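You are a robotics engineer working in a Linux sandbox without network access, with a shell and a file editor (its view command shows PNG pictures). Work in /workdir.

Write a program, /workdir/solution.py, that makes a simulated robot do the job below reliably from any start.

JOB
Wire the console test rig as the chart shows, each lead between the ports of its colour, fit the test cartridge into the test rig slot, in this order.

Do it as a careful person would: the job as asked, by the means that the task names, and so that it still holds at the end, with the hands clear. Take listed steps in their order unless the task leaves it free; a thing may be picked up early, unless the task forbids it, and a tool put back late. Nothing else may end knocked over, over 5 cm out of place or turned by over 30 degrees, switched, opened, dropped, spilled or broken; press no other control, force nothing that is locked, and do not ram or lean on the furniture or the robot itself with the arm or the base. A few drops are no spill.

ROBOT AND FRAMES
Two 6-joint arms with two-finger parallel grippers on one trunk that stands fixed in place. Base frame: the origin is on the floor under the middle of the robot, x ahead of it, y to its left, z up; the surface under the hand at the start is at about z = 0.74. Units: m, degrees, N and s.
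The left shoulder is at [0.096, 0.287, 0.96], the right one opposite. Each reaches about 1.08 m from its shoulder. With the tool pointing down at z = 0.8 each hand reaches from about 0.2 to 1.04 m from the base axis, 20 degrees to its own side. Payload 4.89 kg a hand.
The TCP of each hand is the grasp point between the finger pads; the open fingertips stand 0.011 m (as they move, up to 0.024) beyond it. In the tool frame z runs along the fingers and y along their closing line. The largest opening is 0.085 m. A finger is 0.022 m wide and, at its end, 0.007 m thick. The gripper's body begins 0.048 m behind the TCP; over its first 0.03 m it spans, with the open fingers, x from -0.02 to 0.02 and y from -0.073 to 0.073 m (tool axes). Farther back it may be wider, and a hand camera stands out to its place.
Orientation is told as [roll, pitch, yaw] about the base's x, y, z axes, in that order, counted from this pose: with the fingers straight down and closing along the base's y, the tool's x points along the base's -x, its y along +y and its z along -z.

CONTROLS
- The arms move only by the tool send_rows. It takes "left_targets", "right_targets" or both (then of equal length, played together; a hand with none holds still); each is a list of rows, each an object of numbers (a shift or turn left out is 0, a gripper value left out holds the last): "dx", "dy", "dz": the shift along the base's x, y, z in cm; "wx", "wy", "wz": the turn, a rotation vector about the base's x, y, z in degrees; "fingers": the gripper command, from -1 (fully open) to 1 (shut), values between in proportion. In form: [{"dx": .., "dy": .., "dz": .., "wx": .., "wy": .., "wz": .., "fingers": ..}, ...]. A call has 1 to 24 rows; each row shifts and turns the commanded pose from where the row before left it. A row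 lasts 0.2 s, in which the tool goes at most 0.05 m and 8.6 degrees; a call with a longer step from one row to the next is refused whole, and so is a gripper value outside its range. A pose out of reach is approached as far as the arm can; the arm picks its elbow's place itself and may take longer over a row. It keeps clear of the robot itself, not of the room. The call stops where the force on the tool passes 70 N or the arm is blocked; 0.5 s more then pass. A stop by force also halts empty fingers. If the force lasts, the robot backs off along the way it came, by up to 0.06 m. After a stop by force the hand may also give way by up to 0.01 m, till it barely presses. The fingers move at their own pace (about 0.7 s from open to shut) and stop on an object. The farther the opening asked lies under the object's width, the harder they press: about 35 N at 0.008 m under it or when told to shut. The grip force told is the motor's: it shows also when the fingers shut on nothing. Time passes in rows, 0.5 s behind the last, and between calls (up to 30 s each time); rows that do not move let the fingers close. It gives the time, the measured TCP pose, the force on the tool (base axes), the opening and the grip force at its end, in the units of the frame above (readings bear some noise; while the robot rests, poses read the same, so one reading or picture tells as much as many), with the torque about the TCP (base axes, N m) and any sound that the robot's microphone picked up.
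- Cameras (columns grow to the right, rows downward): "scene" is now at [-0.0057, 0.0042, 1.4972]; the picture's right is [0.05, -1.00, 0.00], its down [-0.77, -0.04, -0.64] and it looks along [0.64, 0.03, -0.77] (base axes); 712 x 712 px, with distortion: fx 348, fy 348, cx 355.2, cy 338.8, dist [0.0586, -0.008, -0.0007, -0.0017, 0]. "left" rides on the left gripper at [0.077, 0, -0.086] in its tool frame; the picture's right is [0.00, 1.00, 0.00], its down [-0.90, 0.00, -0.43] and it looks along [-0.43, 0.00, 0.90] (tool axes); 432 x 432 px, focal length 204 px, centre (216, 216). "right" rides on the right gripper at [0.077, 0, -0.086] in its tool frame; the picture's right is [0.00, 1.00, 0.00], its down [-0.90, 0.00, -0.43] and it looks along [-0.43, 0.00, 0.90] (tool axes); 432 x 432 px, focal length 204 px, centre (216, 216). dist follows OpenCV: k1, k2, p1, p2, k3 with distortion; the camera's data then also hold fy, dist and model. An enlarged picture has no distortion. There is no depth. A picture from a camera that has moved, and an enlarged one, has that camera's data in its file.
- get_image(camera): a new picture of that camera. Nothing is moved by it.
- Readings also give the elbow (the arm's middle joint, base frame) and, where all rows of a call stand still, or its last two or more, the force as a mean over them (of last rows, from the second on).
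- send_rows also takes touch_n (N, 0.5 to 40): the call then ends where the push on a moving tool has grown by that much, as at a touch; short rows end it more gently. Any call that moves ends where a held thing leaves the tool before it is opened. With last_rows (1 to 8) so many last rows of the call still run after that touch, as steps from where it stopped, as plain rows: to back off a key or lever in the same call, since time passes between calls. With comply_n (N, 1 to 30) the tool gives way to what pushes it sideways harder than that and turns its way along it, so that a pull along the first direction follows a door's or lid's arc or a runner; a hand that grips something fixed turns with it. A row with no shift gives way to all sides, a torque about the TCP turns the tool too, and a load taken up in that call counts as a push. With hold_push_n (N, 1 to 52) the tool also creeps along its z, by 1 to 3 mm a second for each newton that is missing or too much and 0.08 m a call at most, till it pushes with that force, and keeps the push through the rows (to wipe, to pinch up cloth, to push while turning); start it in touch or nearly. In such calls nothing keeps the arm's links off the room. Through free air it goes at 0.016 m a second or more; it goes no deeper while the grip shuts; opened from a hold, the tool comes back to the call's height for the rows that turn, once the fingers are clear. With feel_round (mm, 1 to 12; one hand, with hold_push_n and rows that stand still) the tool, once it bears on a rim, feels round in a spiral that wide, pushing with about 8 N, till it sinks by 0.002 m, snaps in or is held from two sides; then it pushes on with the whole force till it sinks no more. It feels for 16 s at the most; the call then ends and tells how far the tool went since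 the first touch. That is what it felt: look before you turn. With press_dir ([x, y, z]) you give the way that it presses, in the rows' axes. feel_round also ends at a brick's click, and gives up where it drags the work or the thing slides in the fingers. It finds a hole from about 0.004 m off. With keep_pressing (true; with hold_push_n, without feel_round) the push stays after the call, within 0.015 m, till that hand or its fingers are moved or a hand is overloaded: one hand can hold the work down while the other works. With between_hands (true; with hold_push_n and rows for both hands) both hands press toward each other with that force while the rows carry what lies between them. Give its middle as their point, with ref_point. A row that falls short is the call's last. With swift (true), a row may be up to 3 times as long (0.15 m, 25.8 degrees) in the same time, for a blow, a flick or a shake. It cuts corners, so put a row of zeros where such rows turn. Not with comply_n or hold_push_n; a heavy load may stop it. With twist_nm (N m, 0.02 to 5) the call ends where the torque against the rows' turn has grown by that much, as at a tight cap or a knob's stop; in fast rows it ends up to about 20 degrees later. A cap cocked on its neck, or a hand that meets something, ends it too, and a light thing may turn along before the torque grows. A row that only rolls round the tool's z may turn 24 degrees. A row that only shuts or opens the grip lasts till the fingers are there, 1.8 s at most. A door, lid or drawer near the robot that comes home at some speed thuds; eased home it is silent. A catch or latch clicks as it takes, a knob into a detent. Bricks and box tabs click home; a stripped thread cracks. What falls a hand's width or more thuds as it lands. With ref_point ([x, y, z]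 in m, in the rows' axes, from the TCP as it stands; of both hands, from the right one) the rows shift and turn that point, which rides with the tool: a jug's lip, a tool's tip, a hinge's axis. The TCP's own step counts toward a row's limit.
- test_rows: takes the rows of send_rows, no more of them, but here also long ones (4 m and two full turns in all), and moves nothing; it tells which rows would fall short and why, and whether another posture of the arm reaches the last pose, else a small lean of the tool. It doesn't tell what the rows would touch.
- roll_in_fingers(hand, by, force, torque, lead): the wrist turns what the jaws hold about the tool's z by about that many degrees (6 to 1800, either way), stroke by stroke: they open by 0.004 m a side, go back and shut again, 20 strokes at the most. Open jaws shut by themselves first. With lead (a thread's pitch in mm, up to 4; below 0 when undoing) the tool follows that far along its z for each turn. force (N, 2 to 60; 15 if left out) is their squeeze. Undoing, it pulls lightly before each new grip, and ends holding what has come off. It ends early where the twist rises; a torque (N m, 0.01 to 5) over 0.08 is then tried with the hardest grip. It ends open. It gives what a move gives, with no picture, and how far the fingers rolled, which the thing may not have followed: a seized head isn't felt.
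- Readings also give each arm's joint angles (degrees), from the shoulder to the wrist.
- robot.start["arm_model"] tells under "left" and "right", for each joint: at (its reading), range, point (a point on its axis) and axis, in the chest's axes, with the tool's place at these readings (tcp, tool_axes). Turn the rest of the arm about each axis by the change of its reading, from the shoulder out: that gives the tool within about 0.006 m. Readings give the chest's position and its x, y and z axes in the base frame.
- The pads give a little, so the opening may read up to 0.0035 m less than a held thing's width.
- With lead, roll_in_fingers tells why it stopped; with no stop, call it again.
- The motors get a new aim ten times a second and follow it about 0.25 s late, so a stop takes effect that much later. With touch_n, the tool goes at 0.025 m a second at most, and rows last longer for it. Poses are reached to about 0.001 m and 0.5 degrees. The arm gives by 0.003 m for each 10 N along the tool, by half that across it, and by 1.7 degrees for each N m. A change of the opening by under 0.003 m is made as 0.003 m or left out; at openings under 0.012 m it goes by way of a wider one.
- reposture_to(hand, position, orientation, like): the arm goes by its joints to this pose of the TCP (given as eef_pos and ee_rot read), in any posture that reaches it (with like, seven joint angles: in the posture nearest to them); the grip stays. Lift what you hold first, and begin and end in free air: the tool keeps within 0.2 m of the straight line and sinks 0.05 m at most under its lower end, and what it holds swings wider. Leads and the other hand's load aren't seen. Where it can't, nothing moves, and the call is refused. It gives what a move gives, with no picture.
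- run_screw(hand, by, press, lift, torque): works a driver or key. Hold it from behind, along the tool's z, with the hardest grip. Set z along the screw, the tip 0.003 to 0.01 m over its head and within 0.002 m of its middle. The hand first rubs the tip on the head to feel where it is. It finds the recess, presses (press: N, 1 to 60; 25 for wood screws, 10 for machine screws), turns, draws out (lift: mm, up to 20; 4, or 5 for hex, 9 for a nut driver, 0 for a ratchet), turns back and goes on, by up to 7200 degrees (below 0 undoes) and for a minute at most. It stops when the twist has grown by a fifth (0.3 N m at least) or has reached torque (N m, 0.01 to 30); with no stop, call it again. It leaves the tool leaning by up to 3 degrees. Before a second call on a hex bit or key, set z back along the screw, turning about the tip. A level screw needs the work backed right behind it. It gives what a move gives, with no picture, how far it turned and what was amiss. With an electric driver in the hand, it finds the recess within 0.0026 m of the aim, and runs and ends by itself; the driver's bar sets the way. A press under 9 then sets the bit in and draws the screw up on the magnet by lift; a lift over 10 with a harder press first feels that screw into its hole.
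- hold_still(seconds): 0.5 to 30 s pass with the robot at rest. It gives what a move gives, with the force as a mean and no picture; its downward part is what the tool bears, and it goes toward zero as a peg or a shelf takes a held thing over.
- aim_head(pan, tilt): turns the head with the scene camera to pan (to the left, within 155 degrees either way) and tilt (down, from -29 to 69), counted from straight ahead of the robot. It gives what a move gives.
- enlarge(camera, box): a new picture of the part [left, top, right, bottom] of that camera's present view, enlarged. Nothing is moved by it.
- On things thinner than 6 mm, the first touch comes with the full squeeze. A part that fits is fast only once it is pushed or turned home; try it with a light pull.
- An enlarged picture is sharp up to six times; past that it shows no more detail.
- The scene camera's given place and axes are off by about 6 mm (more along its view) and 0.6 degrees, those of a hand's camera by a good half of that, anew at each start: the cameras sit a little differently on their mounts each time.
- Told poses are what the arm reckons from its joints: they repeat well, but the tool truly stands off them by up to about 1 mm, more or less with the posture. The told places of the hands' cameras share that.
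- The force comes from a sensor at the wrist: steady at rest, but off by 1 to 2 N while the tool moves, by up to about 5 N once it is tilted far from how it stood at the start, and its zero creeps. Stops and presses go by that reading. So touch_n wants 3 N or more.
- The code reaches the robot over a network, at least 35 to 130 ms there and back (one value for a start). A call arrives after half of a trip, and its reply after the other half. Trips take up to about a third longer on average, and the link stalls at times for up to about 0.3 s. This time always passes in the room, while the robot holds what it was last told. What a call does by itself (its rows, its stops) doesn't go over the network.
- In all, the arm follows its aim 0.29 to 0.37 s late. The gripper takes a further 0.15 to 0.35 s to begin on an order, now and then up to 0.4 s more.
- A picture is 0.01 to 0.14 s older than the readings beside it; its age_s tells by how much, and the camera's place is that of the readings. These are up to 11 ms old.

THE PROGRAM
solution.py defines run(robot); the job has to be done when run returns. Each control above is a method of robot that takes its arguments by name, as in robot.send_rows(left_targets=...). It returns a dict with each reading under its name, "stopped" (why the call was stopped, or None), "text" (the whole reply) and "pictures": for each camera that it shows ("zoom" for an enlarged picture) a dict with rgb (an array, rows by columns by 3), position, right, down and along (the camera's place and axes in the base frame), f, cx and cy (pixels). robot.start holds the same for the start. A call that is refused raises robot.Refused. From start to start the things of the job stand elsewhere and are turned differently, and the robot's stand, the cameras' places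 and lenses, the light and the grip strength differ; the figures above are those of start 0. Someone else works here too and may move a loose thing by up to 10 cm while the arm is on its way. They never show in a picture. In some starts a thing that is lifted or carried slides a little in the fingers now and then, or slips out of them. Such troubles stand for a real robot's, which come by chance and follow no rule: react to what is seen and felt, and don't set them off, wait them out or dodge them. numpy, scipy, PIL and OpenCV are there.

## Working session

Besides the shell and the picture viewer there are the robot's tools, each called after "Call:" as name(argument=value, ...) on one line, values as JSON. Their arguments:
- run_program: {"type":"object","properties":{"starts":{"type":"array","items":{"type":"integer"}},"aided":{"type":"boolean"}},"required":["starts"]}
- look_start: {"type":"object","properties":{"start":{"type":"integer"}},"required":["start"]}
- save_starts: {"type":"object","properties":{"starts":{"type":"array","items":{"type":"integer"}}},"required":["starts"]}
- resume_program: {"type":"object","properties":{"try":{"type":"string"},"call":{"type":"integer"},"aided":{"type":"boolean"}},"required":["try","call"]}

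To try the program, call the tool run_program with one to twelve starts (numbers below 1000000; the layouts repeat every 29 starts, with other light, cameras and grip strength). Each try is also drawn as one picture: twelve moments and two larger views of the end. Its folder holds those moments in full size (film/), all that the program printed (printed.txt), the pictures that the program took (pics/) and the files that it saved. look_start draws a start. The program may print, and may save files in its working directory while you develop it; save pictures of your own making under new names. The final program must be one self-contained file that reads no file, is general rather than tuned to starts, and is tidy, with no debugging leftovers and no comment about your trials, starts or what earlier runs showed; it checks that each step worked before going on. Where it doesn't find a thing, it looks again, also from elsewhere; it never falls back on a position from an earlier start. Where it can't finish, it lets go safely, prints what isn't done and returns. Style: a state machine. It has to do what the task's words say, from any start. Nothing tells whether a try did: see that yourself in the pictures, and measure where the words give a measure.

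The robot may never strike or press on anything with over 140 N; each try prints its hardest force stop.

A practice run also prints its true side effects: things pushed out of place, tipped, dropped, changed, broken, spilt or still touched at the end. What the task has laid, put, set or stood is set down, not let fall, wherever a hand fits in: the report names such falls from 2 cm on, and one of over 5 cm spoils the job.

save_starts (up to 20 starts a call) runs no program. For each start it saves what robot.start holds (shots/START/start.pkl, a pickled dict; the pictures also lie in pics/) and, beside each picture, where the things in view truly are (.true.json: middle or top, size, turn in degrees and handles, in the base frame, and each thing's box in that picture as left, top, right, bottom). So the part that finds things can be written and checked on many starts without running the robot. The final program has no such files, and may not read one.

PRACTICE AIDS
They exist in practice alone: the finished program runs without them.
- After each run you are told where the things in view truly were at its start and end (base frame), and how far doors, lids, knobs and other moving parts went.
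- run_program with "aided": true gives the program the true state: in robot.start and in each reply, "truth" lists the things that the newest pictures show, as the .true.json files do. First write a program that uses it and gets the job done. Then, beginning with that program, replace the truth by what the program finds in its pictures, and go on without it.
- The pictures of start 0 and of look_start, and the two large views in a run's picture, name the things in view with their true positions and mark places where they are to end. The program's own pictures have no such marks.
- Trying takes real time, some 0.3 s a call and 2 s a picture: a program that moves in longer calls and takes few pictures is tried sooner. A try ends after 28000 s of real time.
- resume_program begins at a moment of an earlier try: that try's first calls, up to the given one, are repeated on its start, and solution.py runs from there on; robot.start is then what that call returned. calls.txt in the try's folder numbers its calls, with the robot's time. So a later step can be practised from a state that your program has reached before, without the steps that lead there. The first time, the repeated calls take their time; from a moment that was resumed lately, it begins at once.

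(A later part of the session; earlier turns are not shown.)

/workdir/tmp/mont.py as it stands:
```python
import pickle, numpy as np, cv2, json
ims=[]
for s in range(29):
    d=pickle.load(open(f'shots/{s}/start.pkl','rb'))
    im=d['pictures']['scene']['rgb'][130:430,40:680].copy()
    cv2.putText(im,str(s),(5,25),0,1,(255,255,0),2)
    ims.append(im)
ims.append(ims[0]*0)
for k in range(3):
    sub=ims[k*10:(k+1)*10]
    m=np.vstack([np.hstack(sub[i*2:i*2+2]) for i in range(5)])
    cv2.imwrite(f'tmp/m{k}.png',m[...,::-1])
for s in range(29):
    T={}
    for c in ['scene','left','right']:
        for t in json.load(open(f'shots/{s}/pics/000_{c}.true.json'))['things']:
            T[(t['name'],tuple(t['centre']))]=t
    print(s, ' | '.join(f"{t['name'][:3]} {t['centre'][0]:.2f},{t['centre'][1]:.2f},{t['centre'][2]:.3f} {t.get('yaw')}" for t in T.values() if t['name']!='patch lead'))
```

```bash
cd /workdir; cat dev/p4_plug.py dev/p5_hand.py
```

```text
# ------------------------------------------------------------------ finding plugs

SURE = 0.75                # the score from which a match is taken for a plug


@dataclass
class Plug:
    """A plug's pose: the middle of its body's front face and the way its pin points."""
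    front: np.ndarray
    yaw: float
    pitch: float = 0.0
    score: float = 0.0     # how well it matched when it was found

    @property
    def axis(self):
        return turn(self.yaw, self.pitch)[:, 0]

    def at(self, ahead):
        """The place on the axis that lies so far ahead of the front face."""
        return self.front + np.multiply.outer(ahead, self.axis)

    def moved(self, ahead=0.0, left=0.0, up=0.0, yaw=0.0, pitch=0.0):
        """The plug shifted along its own axes and turned about the place where it is gripped."""
        middle = self.at(-GRIP_BEHIND) + turn(self.yaw, self.pitch) @ (ahead, left, up)
        yaw, pitch = self.yaw + yaw, self.pitch + pitch
        return Plug(middle + GRIP_BEHIND * turn(yaw, pitch)[:, 0], yaw, pitch, self.score)

    def outline(self, eye):
        """Places on the body's outline as seen from the eye, and the way out at each.

        The first RIM_POINTS of them lie on the rim of the front face.
        """
        axis, sight = self.axis, unit(self.front - eye)
        side = unit(np.cross(axis, sight))
        ahead, radial = np.cross(sight, side), np.cross(side, axis)
        slant = radial @ ahead
        angle = np.arccos(np.linspace(-0.8, 0.8, RIM_POINTS))[:, None]
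        rim = self.front + PLUG_RADIUS * (np.cos(angle) * side + np.sin(angle) * radial * np.sign(slant))
        rim_out = np.cos(angle) * abs(slant) * side + np.sin(angle) * ahead
        behind = np.linspace(0.001, PLUG_LENGTH - 0.001, 24)
        across = np.outer(np.interp(behind, *PLUG_PROFILE), side)
        return (np.vstack([rim, self.at(-behind) + across, self.at(-behind) - across]),
                np.vstack([rim_out / np.linalg.norm(rim_out, axis=1, keepdims=True), [side] * 24, [-side] * 24]))


def find_edges(view, colour, plug, reach):
    """Where the colour ends within `reach` of the plug's outline.

    Gives which outline points have such an edge, and for these its pixel and the way
    out in metres per pixel.
    """
    places, outward = plug.outline(view.position)
    offsets = np.linspace(-reach, reach, 25)
    profiles = view.sample(view.colours[colour], places[:, None] + offsets[:, None] * outward[:, None])
    found = (profiles[:, :3].mean(axis=1) > 0.6) & (profiles[:, -3:].mean(axis=1) < 0.35)
    edges = places + outward * reach * (2 * profiles.mean(axis=1, keepdims=True) - 1)
    pixels = view.project(edges)
    steps = (view.project(edges + 0.001 * outward) - pixels) / 0.001
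    return found, pixels[found], (steps / (steps ** 2).sum(axis=1, keepdims=True))[found]


def fit_plug(guess, colour, views, leeway, reaches=(0.003, 0.002, 0.0015)):
    """Fit a plug's outline to views; `leeway` bounds softly how far Plug.moved may take it.

    Gives the plug and the shares of its rim and of its sides that the last view bears out.
    """
    leeway = np.r_[leeway, [0.0003] * len(views)]
    values = np.zeros(len(leeway))

    def misses(values, sightings):
        plug, result = guess.moved(*(values * leeway)[:5]), []
        for view, swell, (found, pixels, ways) in zip(views, (values * leeway)[5:], sightings):
            places = plug.outline(view.position)[0][found]
            result.append(((pixels - view.project(places)) * ways).sum(axis=1) - swell)
        return result

    def errors(values, sightings):
        edge_errors = np.concatenate(misses(values, sightings)) / 0.0004
        return np.r_[edge_errors / (1 + edge_errors ** 2) ** 0.25, values]

    for reach in reaches:
        sightings = [find_edges(view, colour, guess.moved(*(values * leeway)[:5]), reach) for view in views]
        values = least_squares(errors, values, args=(sightings,), max_nfev=8).x
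    borne_out = sightings[-1][0].copy()
    borne_out[borne_out] = abs(misses(values, sightings)[-1]) < 0.0008
    return guess.moved(*(values * leeway)[:5]), borne_out[:RIM_POINTS].mean(), borne_out[RIM_POINTS:].mean()


def disc(diameter):
    return cv2.getStructuringElement(cv2.MORPH_ELLIPSE, (diameter, diameter))


class Plan:
    """A view of the bench round a place, redrawn from above with one cell to the millimetre."""

    def __init__(self, view, place, half=200):
        steps = np.arange(-half, half + 1) * 0.001
        self.view = view
        self.places = point(place[0], place[1], LYING_Z) + steps[:, None, None] * X + steps[None, :, None] * Y
        self.seen = view.sample((~view.covered_by(RIG)).astype(np.float32), self.places) > 0.99
        self.colours = {name: view.sample(image, self.places) * self.seen
                        for name, image in view.colours.items()}
        other = (self.colours["bench"] < 0.5).astype(np.uint8)
        wide = cv2.morphologyEx(other, cv2.MORPH_OPEN, disc(31))
        self.clutter = (cv2.morphologyEx(other, cv2.MORPH_OPEN, disc(3)) > wide) & self.seen

    def likeness(self, colour, cells, yaw):
        """How well a plug matches that has the middle of its thick part at each cell."""
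        ahead, left = np.mgrid[-42:24:2, -10:11:2].reshape(2, -1) * 0.001
        beyond = abs(left) - np.interp(-ahead, *PLUG_PROFILE)
        alongside = (ahead < 0) & (ahead > -PLUG_LENGTH)
        tip = PIN_LENGTH[colour]
        parts = ((colour, 1.0, alongside & (beyond < -0.0005)),
                 (colour, -0.6, alongside & (beyond > 0.0015) & (beyond < 0.005)),
                 (colour, -0.4, (ahead > 0.003) & (ahead < 0.007) & (abs(left) > 0.003) & (beyond < 0.001)),
                 (colour, -0.2, (ahead > tip + 0.003) & (beyond < -0.001)),
                 ("yellow", 0.2, (ahead > 0.003) & (ahead < tip) & (left == 0)))
        offsets = np.column_stack([ahead + 0.01, left]) @ turn(yaw)[:2, :2].T * 1000
        score = 0.0
        for name, weight, part in parts:
            at = np.clip(cells[:, None] + offsets[part].round().astype(int), 0, len(self.places) - 1)
            score += weight * self.colours[name][at[..., 0], at[..., 1]].mean(axis=1)
        return score

    def plugs(self, colour):
        """The plugs of a colour that lie on the bench, the clearest first."""
        cells = np.argwhere(cv2.erode(self.pieces(colour), disc(7)))
        if not len(cells):
            return []
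        yaws = np.arange(-180.0, 180.0, 6.0)
        scores = np.array([self.likeness(colour, cells, yaw) for yaw in yaws])
        plugs = []
        while scores.max() > 0.75 and len(plugs) < 3:
            best_yaw, best_cell = np.unravel_index(scores.argmax(), scores.shape)
            guess = Plug(self.places[tuple(cells[best_cell])], yaws[best_yaw], 0.0, scores.max()).moved(ahead=0.01)
            plug, rim, sides = fit_plug(guess, colour, [self.view], (0.003, 0.002, 0.0001, 6.0, 0.1))
            LOG('cand', colour, scores.max(), rim, sides, plug)
            plug.score = (guess.score + sides + min(2 * rim, 1.0)) / 3
            plugs.append(plug)
            ahead, left, _ = ((self.places[tuple(cells.T)] - guess.front) @ turn(guess.yaw)).T
            scores[:, (abs(ahead + 0.012) < 0.025) & (abs(left) < 0.008)] = 0
        return sorted(plugs, key=lambda plug: -plug.score)

    def pieces(self, colour):
        """The cells of a colour's lead, without the fringes of other things."""
        mask = ((self.colours[colour] > 0.5) & self.clutter).astype(np.uint8)
        return cv2.morphologyEx(mask, cv2.MORPH_OPEN, disc(3))

    def lead_across(self, colour):
        """The colour of a lead that lies across this one and cuts it in two, or None."""
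        count, labels, stats, _ = cv2.connectedComponentsWithStats(self.pieces(colour))
        near_pieces = np.zeros(labels.shape, np.uint8)
        for piece in range(1, count):
            if stats[piece, cv2.CC_STAT_AREA] > 100:
                near_pieces += cv2.dilate((labels == piece).astype(np.uint8), disc(15))
        amounts = {other: self.pieces(other)[near_pieces > 1].sum() for other in PORTS if other != colour}
        other = max(amounts, key=amounts.get)
        return other if amounts[other] > 8 else None

    def room_beside(self, plug):
        """How far from a plug's axis the bench is clear where the fingers are to stand."""
        ahead, left, _ = ((self.places[self.clutter] - plug.at(-GRIP_BEHIND)) @ turn(plug.yaw)).T
        beside = (abs(ahead) < FINGER_WIDTH / 2 + 0.001) & (abs(left) > PLUG_RADIUS + 0.003)
        return np.sort(np.r_[abs(left[beside]), [0.03] * 5])[4]


# ------------------------------------------------------------------ the hands

@dataclass
class Pose:
    """A pose of the TCP."""
    position: np.ndarray
    yaw: float = 0.0
    pitch: float = 0.0

    @property
    def axes(self):
        return tool_axes(self.yaw, self.pitch)

    def shifted(self, shift):
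        return Pose(self.position + shift, self.yaw, self.pitch)

    def at_least(self, z):
        return self.shifted(max(z - self.position[2], 0.0) * Z)

    def carries(self, places):
        """Where places given in the tool frame lie."""
        return self.position + places @ self.axes.T

    def clearance(self):
        """How far the tool stands from the rig."""
        places = self.carries(np.vstack([box_points(box, 7) for box in TOOL]))
        return min(np.linalg.norm(places - np.clip(places, *box), axis=1).min() for box in RIG)


def pose_with(tool_place, place, yaw, pitch):
    """The pose that brings a place in the tool frame to `place`."""
    return Pose(place - tool_axes(yaw, pitch) @ tool_place, yaw, pitch)


class Hand:
    """One arm with its gripper and camera, and the rig frame as this arm measures it."""

    def __init__(self, robot, name):
        self.robot, self.name = robot, name
        self.side = 1 if name == "left" else -1
        self.reply = robot.start
        self.frame, self.mount = Frame(), np.zeros(6)
        self.aim = position, axes = self.measured()
        camera = View(robot.start["pictures"][name], self.frame)
        self.size, self.focal, self.centre = len(camera.rgb), camera.f, camera.centre + 0.5
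        self.eye, self.eye_axes = (camera.position - position) @ axes, axes.T @ camera.axes

    # ---- readings

    def read(self, key):
        return np.array(self.reply[f"{self.name}_{key}"])

    def measured(self):
        """The TCP's measured position and axes."""
        axes = Rotation.from_euler("xyz", self.read("ee_rot"), degrees=True).as_matrix()
        return self.frame.to_rig(self.read("eef_pos")), self.frame.axes.T @ axes @ POINTING_DOWN

    def as_pose(self, position, axes):
        """A pose whose yaw is counted as far round as the wrist is turned."""
        yaw = np.degrees(np.arctan2(-axes[0, 1], axes[1, 1]))
        pitch = np.degrees(np.arctan2((turn(yaw).T @ axes)[0, 2], -axes[2, 2]))
        joints = self.read("joint angles")
        wrist = self.side * (joints[6] - joints[0]) - self.frame.yaw
        return Pose(position, wrist + wrap(yaw - wrist), pitch)

    @property
    def pose(self):
        """The commanded pose, which rows count from."""
        return self.as_pose(*self.aim)

    @property
    def actual(self):
        return self.as_pose(*self.measured())

    @property
    def width(self):
        return float(self.read("gripper_width"))

    def heard(self, sound):
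        return sound in self.reply["text"].partition("heard:")[2]

    def set_frame(self, frame):
        position, axes = self.aim
        self.aim = frame.to_rig(self.frame.to_base(position)), frame.axes.T @ self.frame.axes @ axes
        self.frame = frame

    # ---- reach

    def bearing(self, pose):
        """The heading of the arm's plane (base frame), and how far out and up the wrist is in it."""
        wrist = self.frame.to_base(pose.carries(-0.242 * Z)) - point(0.06, 0.42 * self.side, 0.96)
        out = np.sqrt(max(wrist[0] ** 2 + wrist[1] ** 2 - 0.133 ** 2, 1e-6))
        heading = np.arctan2(wrist[1], wrist[0]) + self.side * np.arctan2(0.133, out)
        return np.degrees(heading), out, wrist[2]

    def reaches(self, pose):
        heading, out, up = self.bearing(pose)
        plane = turn(heading)
        link = unit(np.cross(self.frame.axes @ pose.axes[:, 2], plane[:, 1])) @ plane
        return np.hypot(out - 0.1 * link[0], up - 0.1 * link[2]) < 0.802

    def within_wrist_range(self, pose):
        """The pose, with its yaw turned by whole turns into the wrist's range."""
        middle = self.bearing(pose)[0] - self.frame.yaw
        return Pose(pose.position, middle + wrap(pose.yaw - middle), pose.pitch)

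    def leaning(self, tool_place, place, yaw, least_pitch):
        """The most upright pose in reach that brings a place in the tool frame to `place`."""
        poses = [pose_with(tool_place, place, yaw, pitch) for pitch in np.arange(least_pitch, 56.0, 5.0)]
        return next(filter(self.reaches, poses), poses[-1])

    # ---- moving

    def send(self, rows, **options):
        for first in range(0, len(rows), 24):
            self.reply = self.robot.send_rows(**{f"{self.name}_targets": rows[first:first + 24]}, **options)
            if self.reply["stopped"]:
                return False
        return True

    def path(self, poses, speed, smoothing):
        """Poses, one to a row, along straight lines through the given ones."""
        corners = [np.r_[pose.position, pose.yaw, pose.pitch] for pose in (self.pose, *poses)]
        steps = [corners[0]] * (smoothing - 1)
        for start, end in zip(corners, corners[1:]):
            count = max(np.linalg.norm((end - start)[:3]) / (speed * ROW_TIME),
                        np.linalg.norm((end - start)[3:]) / 8.0, 1.0)
            steps += list(np.linspace(start, end, int(np.ceil(count)) + 1)[1:])
        steps += [corners[-1]] * (smoothing - 1)
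        means = np.lib.stride_tricks.sliding_window_view(steps, smoothing, axis=0).mean(axis=-1)
        return [Pose(mean[:3], *mean[3:]) for mean in means]

    def move(self, *poses, speed=0.22, smoothing=1, opening=None, **options):
        """Go through the poses. False if the call was stopped or fell short.

        A smoothing of several rows starts and ends gently and rounds the corners.
        """
        position, axes = start = self.aim
        rows = []
        for pose in self.path(poses, speed, smoothing):
            shift = self.frame.axes @ (pose.position - position) * 100
            spin = self.frame.axes @ Rotation.from_matrix(pose.axes @ axes.T).as_rotvec(degrees=True)
            rows.append(dict(zip(("dx", "dy", "dz", "wx", "wy", "wz"), map(float, np.r_[shift, spin]))))
            position, axes = pose.position, pose.axes
        if opening is not None:
            rows[0]["fingers"] = self.fingers(opening)
        finished = self.send(rows, **options)
        reached, reached_axes = self.measured()
        astray = np.degrees(Rotation.from_matrix(reached_axes @ axes.T).magnitude()) > 3
        LOG('move', self.name, finished, self.reply['stopped'], reached - position, np.degrees(Rotation.from_matrix(reached_axes @ axes.T).magnitude()), poses[-1], options)
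        if finished and not astray and np.linalg.norm(reached - position) < 0.008:
            self.aim = position, axes
            return True
        if "touch_n" in options and not astray:
            line = unit(position - start[0])
            self.aim = start[0] + line * ((reached - start[0]) @ line), axes
        else:
            self.aim = reached, reached_axes
        return False

    def shift(self, shift, **options):
        return self.move(self.pose.shifted(shift), **options)

    def settle(self):
        """Let the arm come to rest, and count further rows from where it then is."""
        self.send([{"dx": 0.0}])
        LOG('settle', self.measured()[0] - self.aim[0], Rotation.from_matrix(self.measured()[1] @ self.aim[1].T).as_rotvec(degrees=True))
        self.aim = self.measured()

    def travel(self, pose, *then, **options):
        """Go to a pose by way of the free air over the rig."""
        here = self.pose
        rise = [here.at_least(TRAVEL_Z)] if here.position[2] < TRAVEL_Z - 0.01 else []
        over = [pose.at_least(TRAVEL_Z)] if pose.position[2] < TRAVEL_Z - 0.01 else []
        return self.move(*filter(self.reaches, rise + over), pose, *then, **options)

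    def park(self):
        self.travel(Pose(self.frame.to_rig(point(0.42, 0.55 * self.side, 1.12)), -self.frame.yaw))

    @staticmethod
    def fingers(opening):
        return float(np.clip(1 - 2 * opening / MAX_OPENING, -1, 1))

    def grip(self, opening):
        self.send([{"fingers": self.fingers(opening)}])

    # ---- seeing

    def look(self, place, size):
        """An enlarged view, `size` pixels of the camera's picture wide, round a place."""
        position, axes = self.aim
        local = ((place - position) @ axes - self.eye) @ self.eye_axes - self.mount[:3]
        middle = np.clip(self.centre + self.focal * local[:2] / local[2], size / 2, self.size - size / 2)
        box = [float(v) for v in np.r_[middle - size / 2, middle + size / 2]]
        picture = self.robot.enlarge(camera=self.name, box=box)["pictures"]["zoom"]
        return View(picture, self.frame, self.mount)

    def viewpoint(self, place, distance, yaw=0.0, least_pitch=0.0):
        """A pose from which the camera sees a place clear of the fingers."""
        return self.leaning(self.eye + distance * Z, place, yaw, least_pitch)
```

```bash
cd /workdir; cat dev/p6_job.py; cat dev/tail.py; cat dev/build.sh; cat dev/prog.py; cat dev/mont.py
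```

```text
# ------------------------------------------------------------------ the job

LANE_X = -0.080            # leads are carried and laid along this strip in front of the rig
HANG_Z = 1.100             # a lead that is held this high hangs clear of the bench
HOVER_Z = 0.815            # a plug that is held this high passes over the seated ones
LANDING = 0.175            # a laid lead's free plug ends about this far from the seated one
WIDE_OPENING = 0.024
NARROW_ROOM = 0.0155       # the least room beside a plug's axis in which the fingers fit
MAX_TURNS = 14             # how often the work on one lead may be taken up


@dataclass
class Hold:
    """How a plug sits in the fingers."""
    front: np.ndarray      # the middle of its front face, in the tool frame
    level: float           # the tool's pitch at which it is level

    @classmethod
    def of(cls, plug, pose):
        return cls((plug.front - pose.position) @ pose.axes, pose.pitch - plug.pitch)

    @classmethod
    def usual(cls, pitch):
        """The hold of a plug that lay flat while the fingers stood on the bench."""
        lean = np.radians(pitch)
        depth = FINGERTIP - (PLUG_RADIUS - FINGER_WIDTH / 2 * np.sin(lean)) / np.cos(lean)
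        return cls(depth * Z + GRIP_BEHIND * tool_axes(0.0, pitch)[0], pitch)

    def plug(self, pose):
        return Plug(pose.carries(self.front), pose.yaw, pose.pitch - self.level)

    def pose(self, front, yaw=0.0):
        return pose_with(self.front, front, yaw, self.level)


@dataclass
class Lead:
    """What is known of one lead."""
    colour: str
    seated: list           # the ports (their y) in which its plugs sit
    place: np.ndarray = None
    turns: int = 0
    has_waited: bool = False

    @property
    def least_pitch(self):
        """The gripper has to lean back farther from the monitor, which is tall."""
        return 15.0 if self.colour == "blue" else 10.0

    @property
    def free_ports(self):
        return [y for y in PORTS[self.colour] if y not in self.seated]


class Job:
    """The state machine. Each state is a method that does one step and returns the next state."""

    def __init__(self, robot):
        self.robot = robot
        self.hands = Hand(robot, "left"), Hand(robot, "right")
        self.leads = [Lead(colour, []) for colour in ("white", "red", "yellow", "black", "blue")]
        self.scene_frame = Frame()
        self.hand = None           # the hand at work; the other one is parked
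        self.lead = None           # the lead at work
        self.plug = None           # its plug that is to be taken
        self.overview = None       # the view in which that plug was found
        self.hold = None           # how that plug sits in the fingers
        self.port = None           # the y of the port that it goes to
        self.trail = None          # the side of that port (1: left) on which the rest of the lead lies
        self.surveys = 0
        self.trouble = None

    def run(self):
        state = self.survey
        while state:
            LOG('state', state.__name__, self)
            try:
                state = state()
            except self.robot.Refused as refusal:
                state = None if state == self.give_up else self.fail(f"a call was refused ({refusal})")

    def fail(self, trouble):
        self.trouble = trouble
        return self.give_up

    def use(self, hand):
        """Make a hand the one at work (or none), with the other one out of the way."""
        if self.hand and self.hand is not hand:
            self.hand.park()
        self.hand = hand

    def hand_for(self, *poses):
        """A hand that reaches the poses, if possible the one at work, else the nearer one."""
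        able = [hand for hand in self.hands if all(map(hand.reaches, poses))]
        if self.hand in able:
            return self.hand
        return min(able or self.hands, key=lambda hand: hand.bearing(poses[0])[1])

    # ---- finding the rig

    def scene_view(self, place, size):
        """An enlarged view of the head's camera round a place. Both hands should be parked."""
        whole = View(self.robot.get_image(camera="scene")["pictures"]["scene"], self.scene_frame)
        middle = np.clip(whole.project(place), size / 2, len(whole.rgb) - size / 2)
        box = [float(v) for v in np.r_[middle - size / 2, middle + size / 2]]
        return View(self.robot.enlarge(camera="scene", box=box)["pictures"]["zoom"], self.scene_frame)

    def survey(self):
        """Find the rig roughly with the head's camera."""
        self.surveys += 1
        if self.surveys > 4:
            return self.fail("the rig was not found")
        for hand in self.hands:
            hand.park()
        self.hand, self.scene_frame = None, Frame()
        for attempt, (pan, x, size) in enumerate(((0, 0.68, 320), (0, 0.68, 240), (15, 0.6, 400), (-15, 0.8, 400))):
            if attempt:
                self.robot.aim_head(pan=pan, tilt=48)
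            frame = find_rig(self.scene_view(point(x, x * np.tan(np.radians(pan)), PORT_Z), size))
            if frame:
                self.scene_frame = frame
                return self.calibrate
        return self.survey

    def calibrate(self):
        """With each hand, measure the rig's place and the camera's mount from views of the ports."""
        for hand in self.hands:
            self.use(hand)
            hand.set_frame(self.scene_frame)
            for distance, pitch in ((0.26, 25), (0.32, 20), (0.24, 35)):
                hand.travel(hand.viewpoint(port_at(0.015), distance, 0.0, pitch), opening=MAX_OPENING)
                frame = find_rig(hand.look(port_at(0.015), 300))
                if frame:
                    break
            else:
                return self.survey
            hand.set_frame(hand.frame.then(frame))
            sightings = []
            for y, yaw, pitch in ((0.0, 0, 45), (0.1, -35, 30), (0.1, 35, 30), (-0.05, 0, 20)):
                middle = port_at(y * hand.side + 0.02)
                hand.move(hand.viewpoint(middle, 0.22, yaw * hand.side, pitch).shifted(-0.02 * X))
                view = hand.look(middle, 240)
                found = [(port, find_port(view, port)) for ports in PORTS.values() for port in ports]
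                sightings += [(view.picture, port, pixel) for port, pixel in found if pixel is not None]
            if len(sightings) < 6:
                return self.survey
            frame, mount, misses = adjust(hand.frame, sightings)
            LOG('calib', hand.name, frame, mount, misses)
            if np.median(misses) > 0.0008:
                return self.survey
            hand.set_frame(frame)
            hand.mount = mount
            hand.grip(WIDE_OPENING)
        self.spot_leads()
        return self.choose_lead

    def spot_leads(self):
        """Note roughly where the leads' loose plugs lie, with the head's camera."""
        self.use(None)
        places = [point(0.0, y, BENCH_Z) for y in (0.5, 0.0, -0.5)]
        plans = [Plan(self.scene_view(place, 220), place, half=360) for place in places]
        for lead in self.leads:
            plugs = [plug for plan in plans for plug in plan.plugs(lead.colour)] if lead.free_ports else []
            if plugs:
                lead.place = max(plugs, key=lambda plug: plug.score).front
            LOG('spot', lead.colour, lead.place)

    # ---- taking a plug

    def choose_lead(self):
        """Take up the first lead that is not yet wired."""
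        self.lead = next((lead for lead in self.leads if lead.free_ports), None)
        if not self.lead:
            return self.check_wiring
        self.lead.turns += 1
        if self.lead.turns > MAX_TURNS:
            return self.fail(f"the {self.lead.colour} lead could not be plugged in")
        return self.find_plug

    def search_places(self):
        """Places at which to look for the lead's loose plugs, the likeliest first."""
        if self.lead.place is not None:
            yield self.lead.place
        self.spot_leads()
        if self.lead.place is not None:
            yield self.lead.place
        if not self.lead.seated:
            for side in (1, -1):
                for x, y in ((0.22, 0.50), (0.02, 0.56), (-0.18, 0.54), (LANE_X, 0.30), (LANE_X, 0.08)):
                    yield point(x, y * side, LYING_Z)

    def find_plug(self):
        """Look down on the lead and choose the plug to take and the port for it."""
        lead = self.lead
        for place in self.search_places():
            middle = point(place[0] - (0.02 if lead.seated else 0.07), place[1], BENCH_Z)
            self.use(self.hand_for(Pose(middle + 0.15 * Z), *self.port_poses()))
            self.hand.travel(self.hand.viewpoint(middle, 0.23 if lead.seated else 0.28), opening=WIDE_OPENING)
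            self.overview = self.hand.look(middle + 0.02 * X, 230)
            plan = Plan(self.overview, middle)
            plugs = [plug for plug in plan.plugs(lead.colour) if plug.score > SURE]
            LOG('found', plugs, plan)
            if plugs:
                break
        else:
            return self.unplug if lead.seated else self.fail(f"the {lead.colour} lead was not found")
        lead.place = plugs[0].front
        plugs = [plug for plug in plugs if self.hold_for(plug)]
        self.plug = max(plugs, key=lambda plug: self.ease(plug, plan), default=None)
        is_free = self.plug and plan.room_beside(self.plug) >= NARROW_ROOM
        if lead.seated:
            return self.take_plug if is_free else self.unplug
        on_top = plan.lead_across(lead.colour)
        if (on_top or not is_free) and not lead.has_waited and self.let_go_first(on_top, plan):
            return self.choose_lead
        return self.take_plug if self.plug else self.fail(f"no {lead.colour} plug is in reach")

    def port_poses(self):
        """Poses that the hand needs to put the lead's second plug in; none for the first."""
        if not self.lead.seated:
            return []
        y = self.lead.free_ports[0]
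        return [Hold.usual(15.0).pose(port_at(y)), Pose(point(LANE_X, y, HOVER_Z), 80.0, 10.0)]

    def let_go_first(self, on_top, plan):
        """Put the lead behind the loose lead that is in its way. False if there is none."""
        others = [lead for lead in self.leads if lead is not self.lead and not lead.seated]
        near = np.linalg.norm(plan.places - self.lead.place, axis=-1) < 0.04
        for other in others:
            if other.colour == on_top or (not on_top and plan.pieces(other.colour)[near].sum() > 100):
                self.leads.remove(other)
                self.leads.insert(self.leads.index(self.lead), other)
                self.lead.has_waited = True
                return True
        return False

    def hold_for(self, plug):
        """The most upright hold with which the hand can take a plug, or None."""
        for pitch in np.arange(self.lead.least_pitch + max(plug.pitch, 0.0), 41.0, 5.0):
            pose = self.grasp_pose(plug, Hold.usual(pitch))
            if all(self.hand.reaches(pose.shifted(z * Z)) for z in (0.0, 0.05)) and pose.clearance() > 0.003:
                return Hold.usual(pitch)
        return None

    def grasp_pose(self, plug, hold):
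        return self.hand.within_wrist_range(hold.pose(point(*plug.front[:2], LYING_Z), plug.yaw))

    def ease(self, plug, plan):
        """Plugs with room beside them are the easier to take, then those nearer the rig's middle."""
        return min(plan.room_beside(plug), 0.02) - 0.0003 * self.hold_for(plug).level - 0.01 * abs(plug.front[1])

    def take_plug(self):
        """Look at the plug from close by, stand the fingers on the bench beside it and grip it."""
        hand, colour = self.hand, self.lead.colour
        hand.travel(self.grasp_pose(self.plug, self.hold_for(self.plug)).shifted(0.05 * Z))
        close = hand.look(self.plug.at(-0.012), 110)
        plug, rim, sides = fit_plug(self.plug, colour, [self.overview, close], (0.003, 0.002, 0.002, 4.0, 6.0))
        LOG('close', self.plug, plug, rim, sides, close)
        if plug.at(np.array([0.0, -0.02]))[:, 2].max() < LYING_Z + 0.002 and abs(plug.pitch) < 4:
            plug, rim, sides = fit_plug(self.plug, colour, [close], (0.003, 0.002, 0.0001, 4.0, 0.1))
        hold = self.hold_for(plug)
        if rim < 0.2 or sides < 0.5 or not hold:
            return self.choose_lead
        room = Plan(close, plug.front, half=50).room_beside(plug)
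        opening = np.clip(2 * (room - FINGER_THICKNESS - 0.002), 0.017, WIDE_OPENING)
        pose = self.grasp_pose(plug, hold)
        hand.move(pose.shifted(0.014 * Z), speed=0.12, opening=opening)
        hand.settle()
        hand.move(pose.shifted(0.008 * Z), pose.shifted(-0.004 * Z), speed=0.015, touch_n=4)
        hand.grip(0.0)
        self.hold = Hold.of(plug, hand.actual)
        self.hold.front[1] = 0.0
        LOG('gripped', plug, room, hand.actual.position - pose.position, hand.width, self.hold)
        if not self.holds_plug():
            return self.put_down
        if self.lead.seated:
            self.port = self.lead.free_ports[0]
            self.trail = np.sign(self.lead.seated[0] - self.port)
            hand.shift((HOVER_Z + 0.015 - LYING_Z) * Z, speed=0.12)
            return self.check_hold
        return self.lay_lead

    def holds_plug(self):
        return 0.009 < self.hand.width < 0.0145

    def put_down(self):
        """Set down on the bench whatever the fingers hold, and let go."""
        hand = self.hand
        if hand.width > 0.002:
            pose = hand.pose
            if pose.position[2] > BOARD_Z + FINGERTIP:
                pose = self.hold.pose(point(LANE_X, pose.position[1] + 0.04 * self.trail, LYING_Z), -45 * self.trail)
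                hand.move(pose.at_least(hand.pose.position[2]), pose.shifted(0.02 * Z), speed=0.12)
                hand.move(pose.shifted(-0.004 * Z), touch_n=4)
            self.lead.place = pose.position
        hand.grip(WIDE_OPENING)
        hand.shift(0.06 * Z, speed=0.1)
        self.hold = None
        return self.choose_lead

    # ---- laying a lead

    def choose_port(self):
        """Choose the first plug's port, and the side on which the free plug lands clear of wired leads."""
        wired = [PORTS[lead.colour] for lead in self.leads if not lead.free_ports]

        def cost(choice):
            port, trail = choice
            landing = port + trail * LANDING
            room = min([max(landing - left, right - landing) for left, right in wired] + [0.045])
            has_to_cross = (sum(PORTS[self.lead.colour]) - 2 * port) * trail < 0
            reached = (self.hand.reaches(self.hold.pose(port_at(port)))
                       and self.hand.reaches(Pose(point(LANE_X, port + 0.05 * trail, HOVER_Z), -80.0 * trail, 10.0))
                       and self.hand.reaches(self.hanging(LANE_X, port + trail * 0.22)))
            return -max(room, 0.0) + 0.01 * has_to_cross + 0.005 * (trail != self.hand.side) + (not reached)

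        self.port, self.trail = min(((port, trail) for port in self.lead.free_ports for trail in (1, -1)), key=cost)

    def hanging(self, x, y, z=HANG_Z):
        return self.hand.leaning(self.hold.front, point(x, y, z), 0.0, self.hold.level)

    def lay_lead(self):
        """Lift the lead clear, carry it round the board and lay its free end along the lane."""
        hand = self.hand
        self.choose_port()
        start = self.hold.plug(hand.pose).front
        x, y, _ = start - 0.03 * X
        lane = LANE_X + 0.04
        if x > BOARD[0][0] - 0.04 and abs(y) > BOARD[1][1] - 0.1:
            y = np.sign(y) * max(abs(y), BOARD[1][1] + 0.06)
        hand.move(hand.pose.shifted(0.05 * Z), self.hanging(x, y), speed=0.16, smoothing=5)
        landing = self.port + 0.22 * self.trail
        if self.holds_plug():
            hand.move(self.hanging(lane, y), self.hanging(lane, landing), smoothing=5)
        if not self.holds_plug():
            return self.recover
        self.lead.place = point(LANE_X - 0.02, self.port + LANDING * self.trail, LYING_Z)
        LOG('hang', self)
        hand.move(self.hanging(lane, landing - 0.03 * self.trail, 1.0),
                  self.hanging(lane - 0.01, landing - 0.10 * self.trail, 0.91), speed=0.1, smoothing=3)
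        return self.check_hold

    def recover(self):
        """The plug has left the fingers: look for it where it fell."""
        if not self.lead.seated:
            self.lead.place = point(*self.hand.pose.position[:2], LYING_Z) - 0.04 * X
        self.hand.move(self.hand.pose.at_least(TRAVEL_Z), opening=WIDE_OPENING)
        self.hold = None
        return self.choose_lead

    # ---- putting a plug in

    def check_hold(self):
        """Point the plug along the lane, where the bench is behind it, and see how it sits."""
        hand, colour = self.hand, self.lead.colour
        place = point(LANE_X, self.port + 0.03 * self.trail, HOVER_Z)
        hand.move(pose_with(self.hold.front, place, -80.0 * self.trail, 10.0), speed=0.12)
        if not self.holds_plug():
            return self.recover
        guess = self.hold.plug(hand.actual)
        view = hand.look(guess.at(-0.015), 80)
        plug, rim, sides = fit_plug(guess, colour, [view], (0.002, 0.0005, 0.0005, 1.0, 2.0))
        LOG('inhand', guess, plug, rim, sides, view, self)
        self.hold = Hold.of(plug, hand.actual)
        return self.sight_port

    def sight_port(self):
        """See the port from close by, for the rig may have shifted."""
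        hand = self.hand
        for side in (self.trail, -self.trail):
            hand.move(self.hold.pose(point(-0.045, self.port + 0.045 * side, HOVER_Z)), speed=0.12)
            view = hand.look(port_at(self.port), 90)
            pixel = find_port(view, self.port)
            LOG('port', None if pixel is None else view.at_height(pixel, PORT_Z) - port_at(self.port))
            if pixel is not None:
                hand.set_frame(hand.frame.then(Frame(view.at_height(pixel, PORT_Z) - port_at(self.port))))
                return self.push_plug
        self.put_down()
        return self.survey

    def push_plug(self):
        """Push the plug home, and try it with a light pull."""
        hand = self.hand
        port, pin = port_at(self.port), PIN_LENGTH[self.lead.colour]
        before = self.hold.pose(port - (pin + 0.012) * X)
        hand.move(before.shifted((HOVER_Z - PORT_Z) * Z), before, speed=0.08)
        hand.settle()
        if not self.holds_plug():
            return self.recover
        hand.move(self.hold.pose(port - (pin + 0.003) * X), speed=0.03)
        hand.move(self.hold.pose(port + 0.012 * X), speed=0.012, touch_n=24)
        snapped = hand.heard("snap")
        LOG('pushed', snapped, self.hold.plug(hand.actual).front - port, hand.read('force'), self)
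        if snapped:
            return self.release_plug
        hand.move(before, before.shifted((HOVER_Z - PORT_Z) * Z), speed=0.05)
        return self.put_down

    def release_plug(self):
        self.hand.grip(WIDE_OPENING)
        self.hand.shift(0.05 * Z - 0.01 * X, speed=0.08)
        self.lead.seated.append(self.port)
        self.hold = None
        return self.choose_lead

    def unplug(self):
        """The lead's free plug can't be taken where it is: draw the seated one out to lay the lead anew."""
        lead = self.lead
        port = port_at(lead.seated[0])
        self.hold = Hold.usual(lead.least_pitch)
        pose = self.hold.pose(port)
        self.use(self.hand_for(pose))
        hand = self.hand
        hand.travel(pose.shifted(0.03 * Z), opening=WIDE_OPENING)
        hand.move(pose, touch_n=5)
        hand.grip(0.0)
        lead.seated.clear()
        if not self.holds_plug():
            return self.recover
        hand.shift(-(PIN_LENGTH[lead.colour] + 0.02) * X, speed=0.02)
        return self.lay_lead

    # ---- the end

    def check_wiring(self):
        return self.finish

    def finish(self):
        self.use(None)
        print("Done: the rig is wired and the cartridge is fitted.")

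    def give_up(self):
        """Let go safely, clear the hands away and tell what is left."""
        if self.hold:
            self.put_down()
        self.use(None)
        left = [f"the {lead.colour} lead" for lead in self.leads if lead.free_ports] + ["the cartridge"]
        print(f"Stopped, as {self.trouble}. Not done: {', '.join(left)}.")


def run(robot):
    Job(robot).run()


# ======== dev logging
import pickle, traceback
RECORD = []
TRUTH = [None]
np.set_printoptions(precision=4, suppress=True, linewidth=200)
class Spy:
    def __init__(s, robot): s._r = robot; s.start = robot.start; s.Refused = robot.Refused; s.n = 0; s.t = 0; s.texts = []
    def __getattr__(s, name):
        f = getattr(s._r, name)
        def call(**kw):
            r = f(**kw); s.n += 1; s.t = r.get('time_s', s.t)
            if r.get('truth') and r.get('pictures'): TRUTH[0] = r['truth']
            if 'heard' in r['text']: note('heard', r['text'].partition('heard:')[2].strip()[:40])
            if r.get('stopped') and 'as was asked' not in r['stopped']: note('STOP', r['stopped'][:200])
            s.texts.append((s.n, name, r['text']))
            return r
        return call
SPY = [None]; JOB = [None]; LINES = []
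def note(*a):
    LINES.append(f'{SPY[0].n:3d} {SPY[0].t:5.1f} ' + ' '.join(str(x) for x in a))
def mm(v): return str((np.asarray(v) * 1000).round(1))
def true_plugs(hand, colour):
    out = []
    for t in TRUTH[0] or []:
        if 'plug' in t['name']:
            p = Plug(hand.frame.to_rig(np.array(t['centre'])), wrap(t['yaw'] + 90 - hand.frame.yaw), t['tilt'] - 90)
            p.front = p.at((0.036 - PIN_LENGTH[colour]) / 2); out.append(p)
    return out
def versus(plug):
    j = JOB[0]; T = true_plugs(j.hand, j.lead.colour)
    if not T: return ''
    t = min(T, key=lambda t: np.linalg.norm(t.front - plug.front))
    return f'err{mm((plug.front - t.front) @ turn(plug.yaw))} dyaw {wrap(plug.yaw - t.yaw):.1f} truepitch {t.pitch}'
def P(p): return f'({p.front[0]:.3f},{p.front[1]:.3f},{p.front[2]:.4f} y{p.yaw:.0f} p{p.pitch:.1f} s{p.score:.2f})'
def slim(v): return dict(position=v.picture['position'], frame=(JOB[0].hand.frame.origin, JOB[0].hand.frame.yaw), mount=JOB[0].hand.mount)
def PP(p): return (p.front.copy(), p.yaw, p.pitch)
def LOG(kind, *a):
    j = JOB[0]
    if kind == 'state':
        JOB[0] = j = a[1]; note('==', a[0], j.lead.colour if j.lead else '', j.hand.name if j.hand else '')
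    elif kind == 'move':
        if (not a[1] and 'touch_n' not in a[6]) or (a[1] and np.linalg.norm(a[3]) > 0.003): note('MOVE', a[0], a[1], mm(a[3]), round(a[4], 1), a[5])
    elif kind == 'settle': note('settle', mm(a[0]), a[1].round(1))
    elif kind == 'calib': note('calib', a[0], a[1].origin, round(a[1].yaw, 2), mm(a[2]), len(a[3]), mm([np.median(a[3]), a[3].max()]))
    elif kind == 'spot': note('spot', a[0], a[1])
    elif kind == 'found':
        note('found', [P(p) + f' room {a[1].room_beside(p) * 1000:.0f}' for p in a[0]], a[1].lead_across(j.lead.colour))
        RECORD.append(dict(kind=kind, colour=j.lead.colour, view=slim(a[1].view), plugs=[PP(p) for p in a[0]], truth=[PP(p) for p in true_plugs(j.hand, j.lead.colour)], middle=a[1].places[200, 200]))
    elif kind == 'close':
        note('close', P(a[1]), round(a[2], 2), round(a[3], 2), versus(a[1]))
        RECORD.append(dict(kind=kind, colour=j.lead.colour, view=slim(a[4]), over=slim(j.overview), guess=PP(a[0]), truth=[PP(p) for p in true_plugs(j.hand, j.lead.colour)]))
    elif kind == 'gripped': note('gripped', versus(a[0]), f'room {a[1] * 1000:.0f} off', mm(a[2]), 'w', a[3], 'hold', mm(a[4].front), round(a[4].level, 1))
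    elif kind == 'inhand':
        note('inhand moved', mm((a[1].front - a[0].front) @ turn(a[0].yaw)), f'p {a[1].pitch - a[0].pitch:.1f} ({a[1].pitch:.1f})', round(a[2], 2), round(a[3], 2), versus(a[1]), 'w', j.hand.width, 'port', j.port, j.trail)
        RECORD.append(dict(kind=kind, colour=j.lead.colour, view=slim(a[4]), guess=PP(a[0]), truth=[PP(p) for p in true_plugs(j.hand, j.lead.colour)]))
    elif kind == 'port': note('port', None if a[0] is None else mm(a[0]))
    elif kind == 'pushed': note('pushed', a[0], mm(a[1]), a[2])
    elif kind in ('cand', 'hang'): pass
    else: note(kind, *a)
def run(robot):
    SPY[0] = Spy(robot)
    try:
        Job(SPY[0]).run()
    except Exception:
        traceback.print_exc(); LINES.append(traceback.format_exc())
    finally:
        open('log.txt', 'w').write('\n'.join(LINES) + '\n'); pickle.dump((RECORD, SPY[0].texts), open('out.pkl', 'wb'))
        states = [l.split()[3] for l in LINES if ' == ' in l]
        print({s: states.count(s) for s in ('survey', 'find_plug', 'take_plug', 'push_plug', 'put_down', 'recover', 'unplug')})
#!/bin/bash
# build.sh [final | extra tail files]
cd /workdir
if [ "$1" = final ]; then cat dev/p[0-9]*_*.py | grep -v '^ *LOG(' > solution.py
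else cat dev/p[0-9]*_*.py dev/tail.py "$@" > solution.py; fi
python3 -m py_compile solution.py && wc -l solution.py
import glob,json,pickle,sys,time,os
def LOG(*a): LOGS.append(a)
LOGS=[]
for _f in sorted(glob.glob('/workdir/dev/p[0-9]*_*.py')): exec(compile(open(_f).read(),_f,'exec'))
np.set_printoptions(precision=4,suppress=True,linewidth=160)
def pic(f):
    j=json.load(open(f[:-4]+'.json')); c={k:(np.array(v) if isinstance(v,list) else v) for k,v in j.items()}; c['rgb']=cv2.imread(f)[...,::-1].copy(); return c
def save(n,im): cv2.imwrite('/workdir/tmp/'+n+'.png',np.ascontiguousarray(im[...,::-1]))
def tile(ims,cols):
    ims=list(ims)
    while len(ims)%cols: ims.append(ims[0]*0)
    return np.vstack([np.hstack(ims[i:i+cols]) for i in range(0,len(ims),cols)])
def draw_plug(im,view,plug,col=(255,0,255),k=1):
    for u in view.project(plug.outline(view.position)[0]): cv2.circle(im,tuple(((u+.5)*k*16-8).astype(int)),12,col,-1,cv2.LINE_AA,4)
def draw_box(im,view,box,col=(255,255,0),k=1):
    c=box_points(box); u=((view.project(c)+.5)*k).astype(int)
    for i in range(8):
        for b in (1,2,4):
            if not i&b: cv2.line(im,tuple(u[i]),tuple(u[i|b]),col,1)
PAL=dict(bench=(0,90,0),white=(255,255,255),black=(120,120,120),red=(255,0,0),yellow=(255,255,0),blue=(0,80,255),purple=(200,0,255))
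def paint(cm): return np.clip(sum(cm[k][...,None]*np.array(c) for k,c in PAL.items()),0,255).astype(np.uint8)
import sys,glob,cv2,numpy as np,os
def mont(files,out,cols=3,size=432):
    ims=[]
    for f in files:
        im=cv2.imread(f); im=cv2.resize(im,(size,size),interpolation=cv2.INTER_AREA)
        cv2.putText(im,os.path.basename(f)[:-4],(3,15),0,0.5,(0,255,255),1); ims.append(im)
    while len(ims)%cols: ims.append(ims[0]*0)
    cv2.imwrite(out,np.vstack([np.hstack(ims[i:i+cols]) for i in range(0,len(ims),cols)]))
if __name__=='__main__':
    run=sorted(glob.glob(f'runs/{sys.argv[1]}*'))[-1]
    cols=int(sys.argv[2]); size=int(sys.argv[3])
    fs=sorted(glob.glob(run+'/pics/*.png'),key=lambda f:int(os.path.basename(f).split('_')[0]))
    sel=[]
    for a in sys.argv[4:]:
        lo,hi=(map(int,a.split('-')) if '-' in a else (int(a),int(a)))
        sel+=[f for f in fs if lo<=int(os.path.basename(f).split('_')[0])<=hi]
    mont(sel,'tmp/a.png',cols,size); print(run,len(sel))
```

```bash
cd /workdir; ls runs/011_start0; head -120 runs/011_start11/log.txt | cut -c1-220
```

```text
calls.txt
film
film.png
log.txt
out.pkl
pics
printed.txt
solution.py
  0   0.0 == survey  
  4   4.5 == calibrate  
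 14  19.1 calib left [0.6109 0.0539 0.0003] -3.59 [ 4.1  1.  -4.9 -0.4 -2.1 -2.7] 18 [0.2 0.5]
 26  40.0 calib right [0.6114 0.0542 0.0009] -3.56 [-1.6  3.3  4.  -0.5 -0.3 -6.6] 14 [0.1 0.3]
 34  47.1 spot white [-0.0262 -0.4748  0.746 ]
 34  47.1 spot red [0.0065 0.5301 0.746 ]
 34  47.1 spot yellow [0.1937 0.4204 0.746 ]
 34  47.1 spot black [-0.0554  0.4987  0.746 ]
 34  47.1 spot blue [-0.0027 -0.5707  0.746 ]
 34  47.1 == choose_lead  
 34  47.1 == find_plug white 
 36  51.5 found ['(-0.016,-0.513,0.7460 y14 p-0.0 s1.06) room 30', '(-0.027,-0.472,0.7460 y19 p-0.0 s1.06) room 30'] None
 36  51.5 == take_plug white right
 38  53.7 close (-0.026,-0.472,0.7451 y19 p2.6 s1.06) 1.0 1.0 err[ 1.9 -0.1  0. ] dyaw 0.5 truepitch 0
 40  55.9 settle [ 1.1 -0.6 -0.2] [-0.  -0.2 -0. ]
 42  59.3 gripped err[ 1.1 -0.2  0.9] dyaw 0.4 truepitch 0 room 30 off [-0.1  0.4 -0.7] w 0.0124 hold [-15.    0.   21.7] 9.7
 42  59.3 == lay_lead white right
 45  70.1 == check_hold white right
 47  72.9 inhand moved [-0.2 -0.7  0.1] p 0.4 (0.6) 1.0 0.56 err[ 0.8 -0.9  0.9] dyaw -0.9 truepitch 0 w 0.0124 port 0.1016 -1
 47  72.9 == sight_port white right
 49  75.9 port None
 51  77.8 port None
 55  85.0 == survey white right
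 59  90.5 == calibrate white 
 69 104.8 calib left [ 0.6111  0.0538 -0.0002] -3.49 [ 3.7  0.3 -4.8 -2.  -0.6 -3.3] 17 [0.1 0.3]
 81 125.6 calib right [0.6114 0.054  0.0002] -3.64 [-2.1  2.9  4.3 -0.3  0.  -4.4] 14 [0.1 0.3]
 89 132.4 spot white [-0.0776  0.1068  0.746 ]
 89 132.4 spot red [0.0064 0.5301 0.746 ]
 89 132.4 spot yellow [0.1936 0.4204 0.746 ]
 89 132.4 spot black [-0.0554  0.4986  0.746 ]
 89 132.4 spot blue [-0.0024 -0.5707  0.746 ]
 89 132.4 == choose_lead white 
 89 132.4 == find_plug white 
 91 137.7 found ['(-0.078,0.106,0.7460 y42 p-0.0 s1.06) room 30'] None
 91 137.7 == take_plug white left
 93 140.4 close (-0.078,0.106,0.7461 y41 p-9.5 s1.06) 1.0 0.96 err[-0.2 -1.2 -0.4] dyaw -0.5 truepitch -3
 95 142.5 settle [-0.  -1.3  0.5] [-0.1  0.1 -0.1]
 97 146.2 gripped err[-0.2 -1.2 -0.4] dyaw -0.5 truepitch -3 room 30 off [ 0.  -0.4  0.4] w 0.0124 hold [-14.8   0.   22.9] 19.9
 97 146.2 == lay_lead white left
100 155.6 == check_hold white left
102 158.5 inhand moved [ 1.3  0.1 -0. ] p 0.3 (-9.2) 1.0 0.6 err[ 0.8  0.2 -0.7] dyaw 0.3 truepitch -3 w 0.0124 port -0.0717 1
102 158.5 == sight_port white left
104 161.6 port None
106 163.4 port [0.2 0.5 0. ]
106 163.4 == push_plug white left
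108 166.4 settle [0.5 0.7 0.3] [ 0.  -0.3  0.2]
110 169.8 pushed False [-2.6  0.5 -1.3] [-0.6 -0.5 -4.4]
111 171.7 == put_down white left
115 178.8 == choose_lead white left
115 178.8 == find_plug white left
117 181.6 found ['(-0.080,-0.031,0.7460 y-55 p-0.0 s1.04) room 30', '(-0.066,0.123,0.7460 y49 p-0.0 s1.03) room 30'] None
117 181.6 == take_plug white left
119 184.7 close (-0.081,-0.030,0.7474 y-54 p-9.5 s1.04) 1.0 0.96 err[ 0.5 -1.   0.8] dyaw -1.1 truepitch -7
121 186.8 settle [-0.1  0.3 -0.2] [0.1 0.5 0.1]
123 190.1 gripped err[ 0.5 -1.   0.8] dyaw -1.1 truepitch -7 room 30 off [ 0.3 -0.3  0.3] w 0.0124 hold [-14.4   0.   21.4] 19.9
123 190.1 == lay_lead white left
126 200.2 == check_hold white left
128 203.2 inhand moved [-0.4 -0.1 -0. ] p -0.1 (-9.7) 1.0 0.67 err[-0.  -0.4  0.6] dyaw -0.6 truepitch -3 w 0.012 port -0.0717 1
128 203.2 == sight_port white left
130 206.2 port [-0.  -0.6  0. ]
130 206.2 == push_plug white left
132 209.2 settle [ 0.3 -0.1  0.6] [ 0.1 -0.3 -0.2]
134 212.4 pushed False [-4.7  0.8  0.4] [-3.7  2.1 -0.6]
135 214.3 == put_down white left
139 221.1 == choose_lead white left
139 221.1 == find_plug white left
141 223.7 found ['(-0.077,-0.032,0.7460 y-46 p-0.0 s1.04) room 30'] None
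141 223.7 == take_plug white left
143 226.5 close (-0.079,-0.031,0.7470 y-45 p-10.0 s1.04) 1.0 0.98 err[ 0.4 -0.6  0.4] dyaw -1.4 truepitch -7
145 228.6 settle [ 0.7 -0.5 -0. ] [0.  0.3 0.2]
147 232.2 gripped err[ 0.4 -0.6  0.4] dyaw -1.4 truepitch -7 room 30 off [-0.3  0.3  0.5] w 0.012 hold [-15.2   0.   22. ] 20.0
147 232.2 == lay_lead white left
150 242.6 == check_hold white left
152 245.4 inhand moved [-0.2  0.4 -0.1] p -0.1 (-9.8) 1.0 0.58 err[ 0.9 -0.7  0.5] dyaw -0.7 truepitch -5 w 0.012 port -0.0717 1
152 245.4 == sight_port white left
154 248.4 port None
156 250.1 port [0.3 0.7 0. ]
156 250.1 == push_plug white left
158 253.2 settle [-0.   0.4  0.2] [ 0.1 -0.3  0. ]
160 256.4 heard snap
stopped in row 8 (left hand): the f
160 256.4 pushed True [-0.7  0.7  0.1] [ 2.3  0.3 -3.1]
160 256.4 == release_plug white left
162 259.5 == choose_lead white left
162 259.5 == find_plug white left
164 262.2 found ['(-0.105,0.129,0.7460 y71 p0.0 s1.06) room 30'] None
164 262.2 == take_plug white left
166 265.9 close (-0.105,0.129,0.7487 y71 p2.8 s1.06) 1.0 1.0 err[26.6 -1.6 -0.2] dyaw -175.2 truepitch 7
168 267.9 settle [-1.3 -0.5  0.1] [-0.3  0.2 -0.1]
170 271.4 gripped err[26.6 -1.6 -0.2] dyaw -175.2 truepitch 7 room 30 off [ 0.  -0.6  0.5] w 0.0124 hold [-15.6   0.   21.7] 10.3
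171 272.9 == check_hold white left
173 274.1 inhand moved [ 1.1 -0.6  0. ] p -0.0 (-0.2) 0.9 0.62 err[27.9 -0.9  0.1] dyaw -176.8 truepitch 4 w 0.012 port 0.1016 -1.0
173 274.1 == sight_port white left
175 277.1 port [-0.  -0.4  0. ]
175 277.1 == push_plug white left
177 280.1 settle [ 0.9  0.2 -0. ] [ 0.  -0.1  0.4]
179 283.7 heard snap
stopped in row 10 (left hand): the 
179 283.7 pushed True [ 0.4  0.1 -1.1] [-1.4 -0.3 -1.3]
179 283.7 == release_plug white left
181 286.4 == choose_lead white left
181 286.4 == find_plug red left
183 290.4 found ['(0.006,0.574,0.7460 y-0 p-0.0 s1.07) room 30', '(0.007,0.533,0.7460 y2 p-0.0 s1.06) room 30'] None
183 290.4 == take_plug red left
185 293.2 close (0.007,0.533,0.7460 y2 p-0.3 s1.06) 1.0 1.0 err[ 0.8 -1.1 -0.2] dyaw -0.0 truepitch 0
187 295.2 settle [ 0.7 -0.1 -0.2] [-0.1  0.1 -0.3]
189 298.8 gripped err[ 0.8 -1.  -0.2] dyaw -0.0 truepitch 0 room 30 off [-0.4  0.3  0.2] w 0.0124 hold [-15.2   0.   22.7] 9.9
189 298.8 == lay_lead red left
192 310.9 == check_hold red left
194 313.8 inhand moved [-0.4 -0.6 -0.2] p -0.5 (-0.3) 1.0 0.88 err[ 0.3 -0.4 -1.2] dyaw -0.3 truepitch 1 w 0.0124 port 0.0564 -1
194 313.8 == sight_port red left
196 316.8 port [-0.3  0.2  0. ]
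196 316.8 == push_plug red left
198 319.7 settle [-0.9  0.6  0.4] [ 0.  -0.1  0.2]
200 323.4 heard snap
stopped in row 10 (left hand): the 
200 323.4 pushed True [ 0.2 -0.  -0.9] [-1.8  0.7 -0.5]
200 323.4 == release_plug red left
202 326.3 == choose_lead red left
202 326.3 == find_plug red left
```

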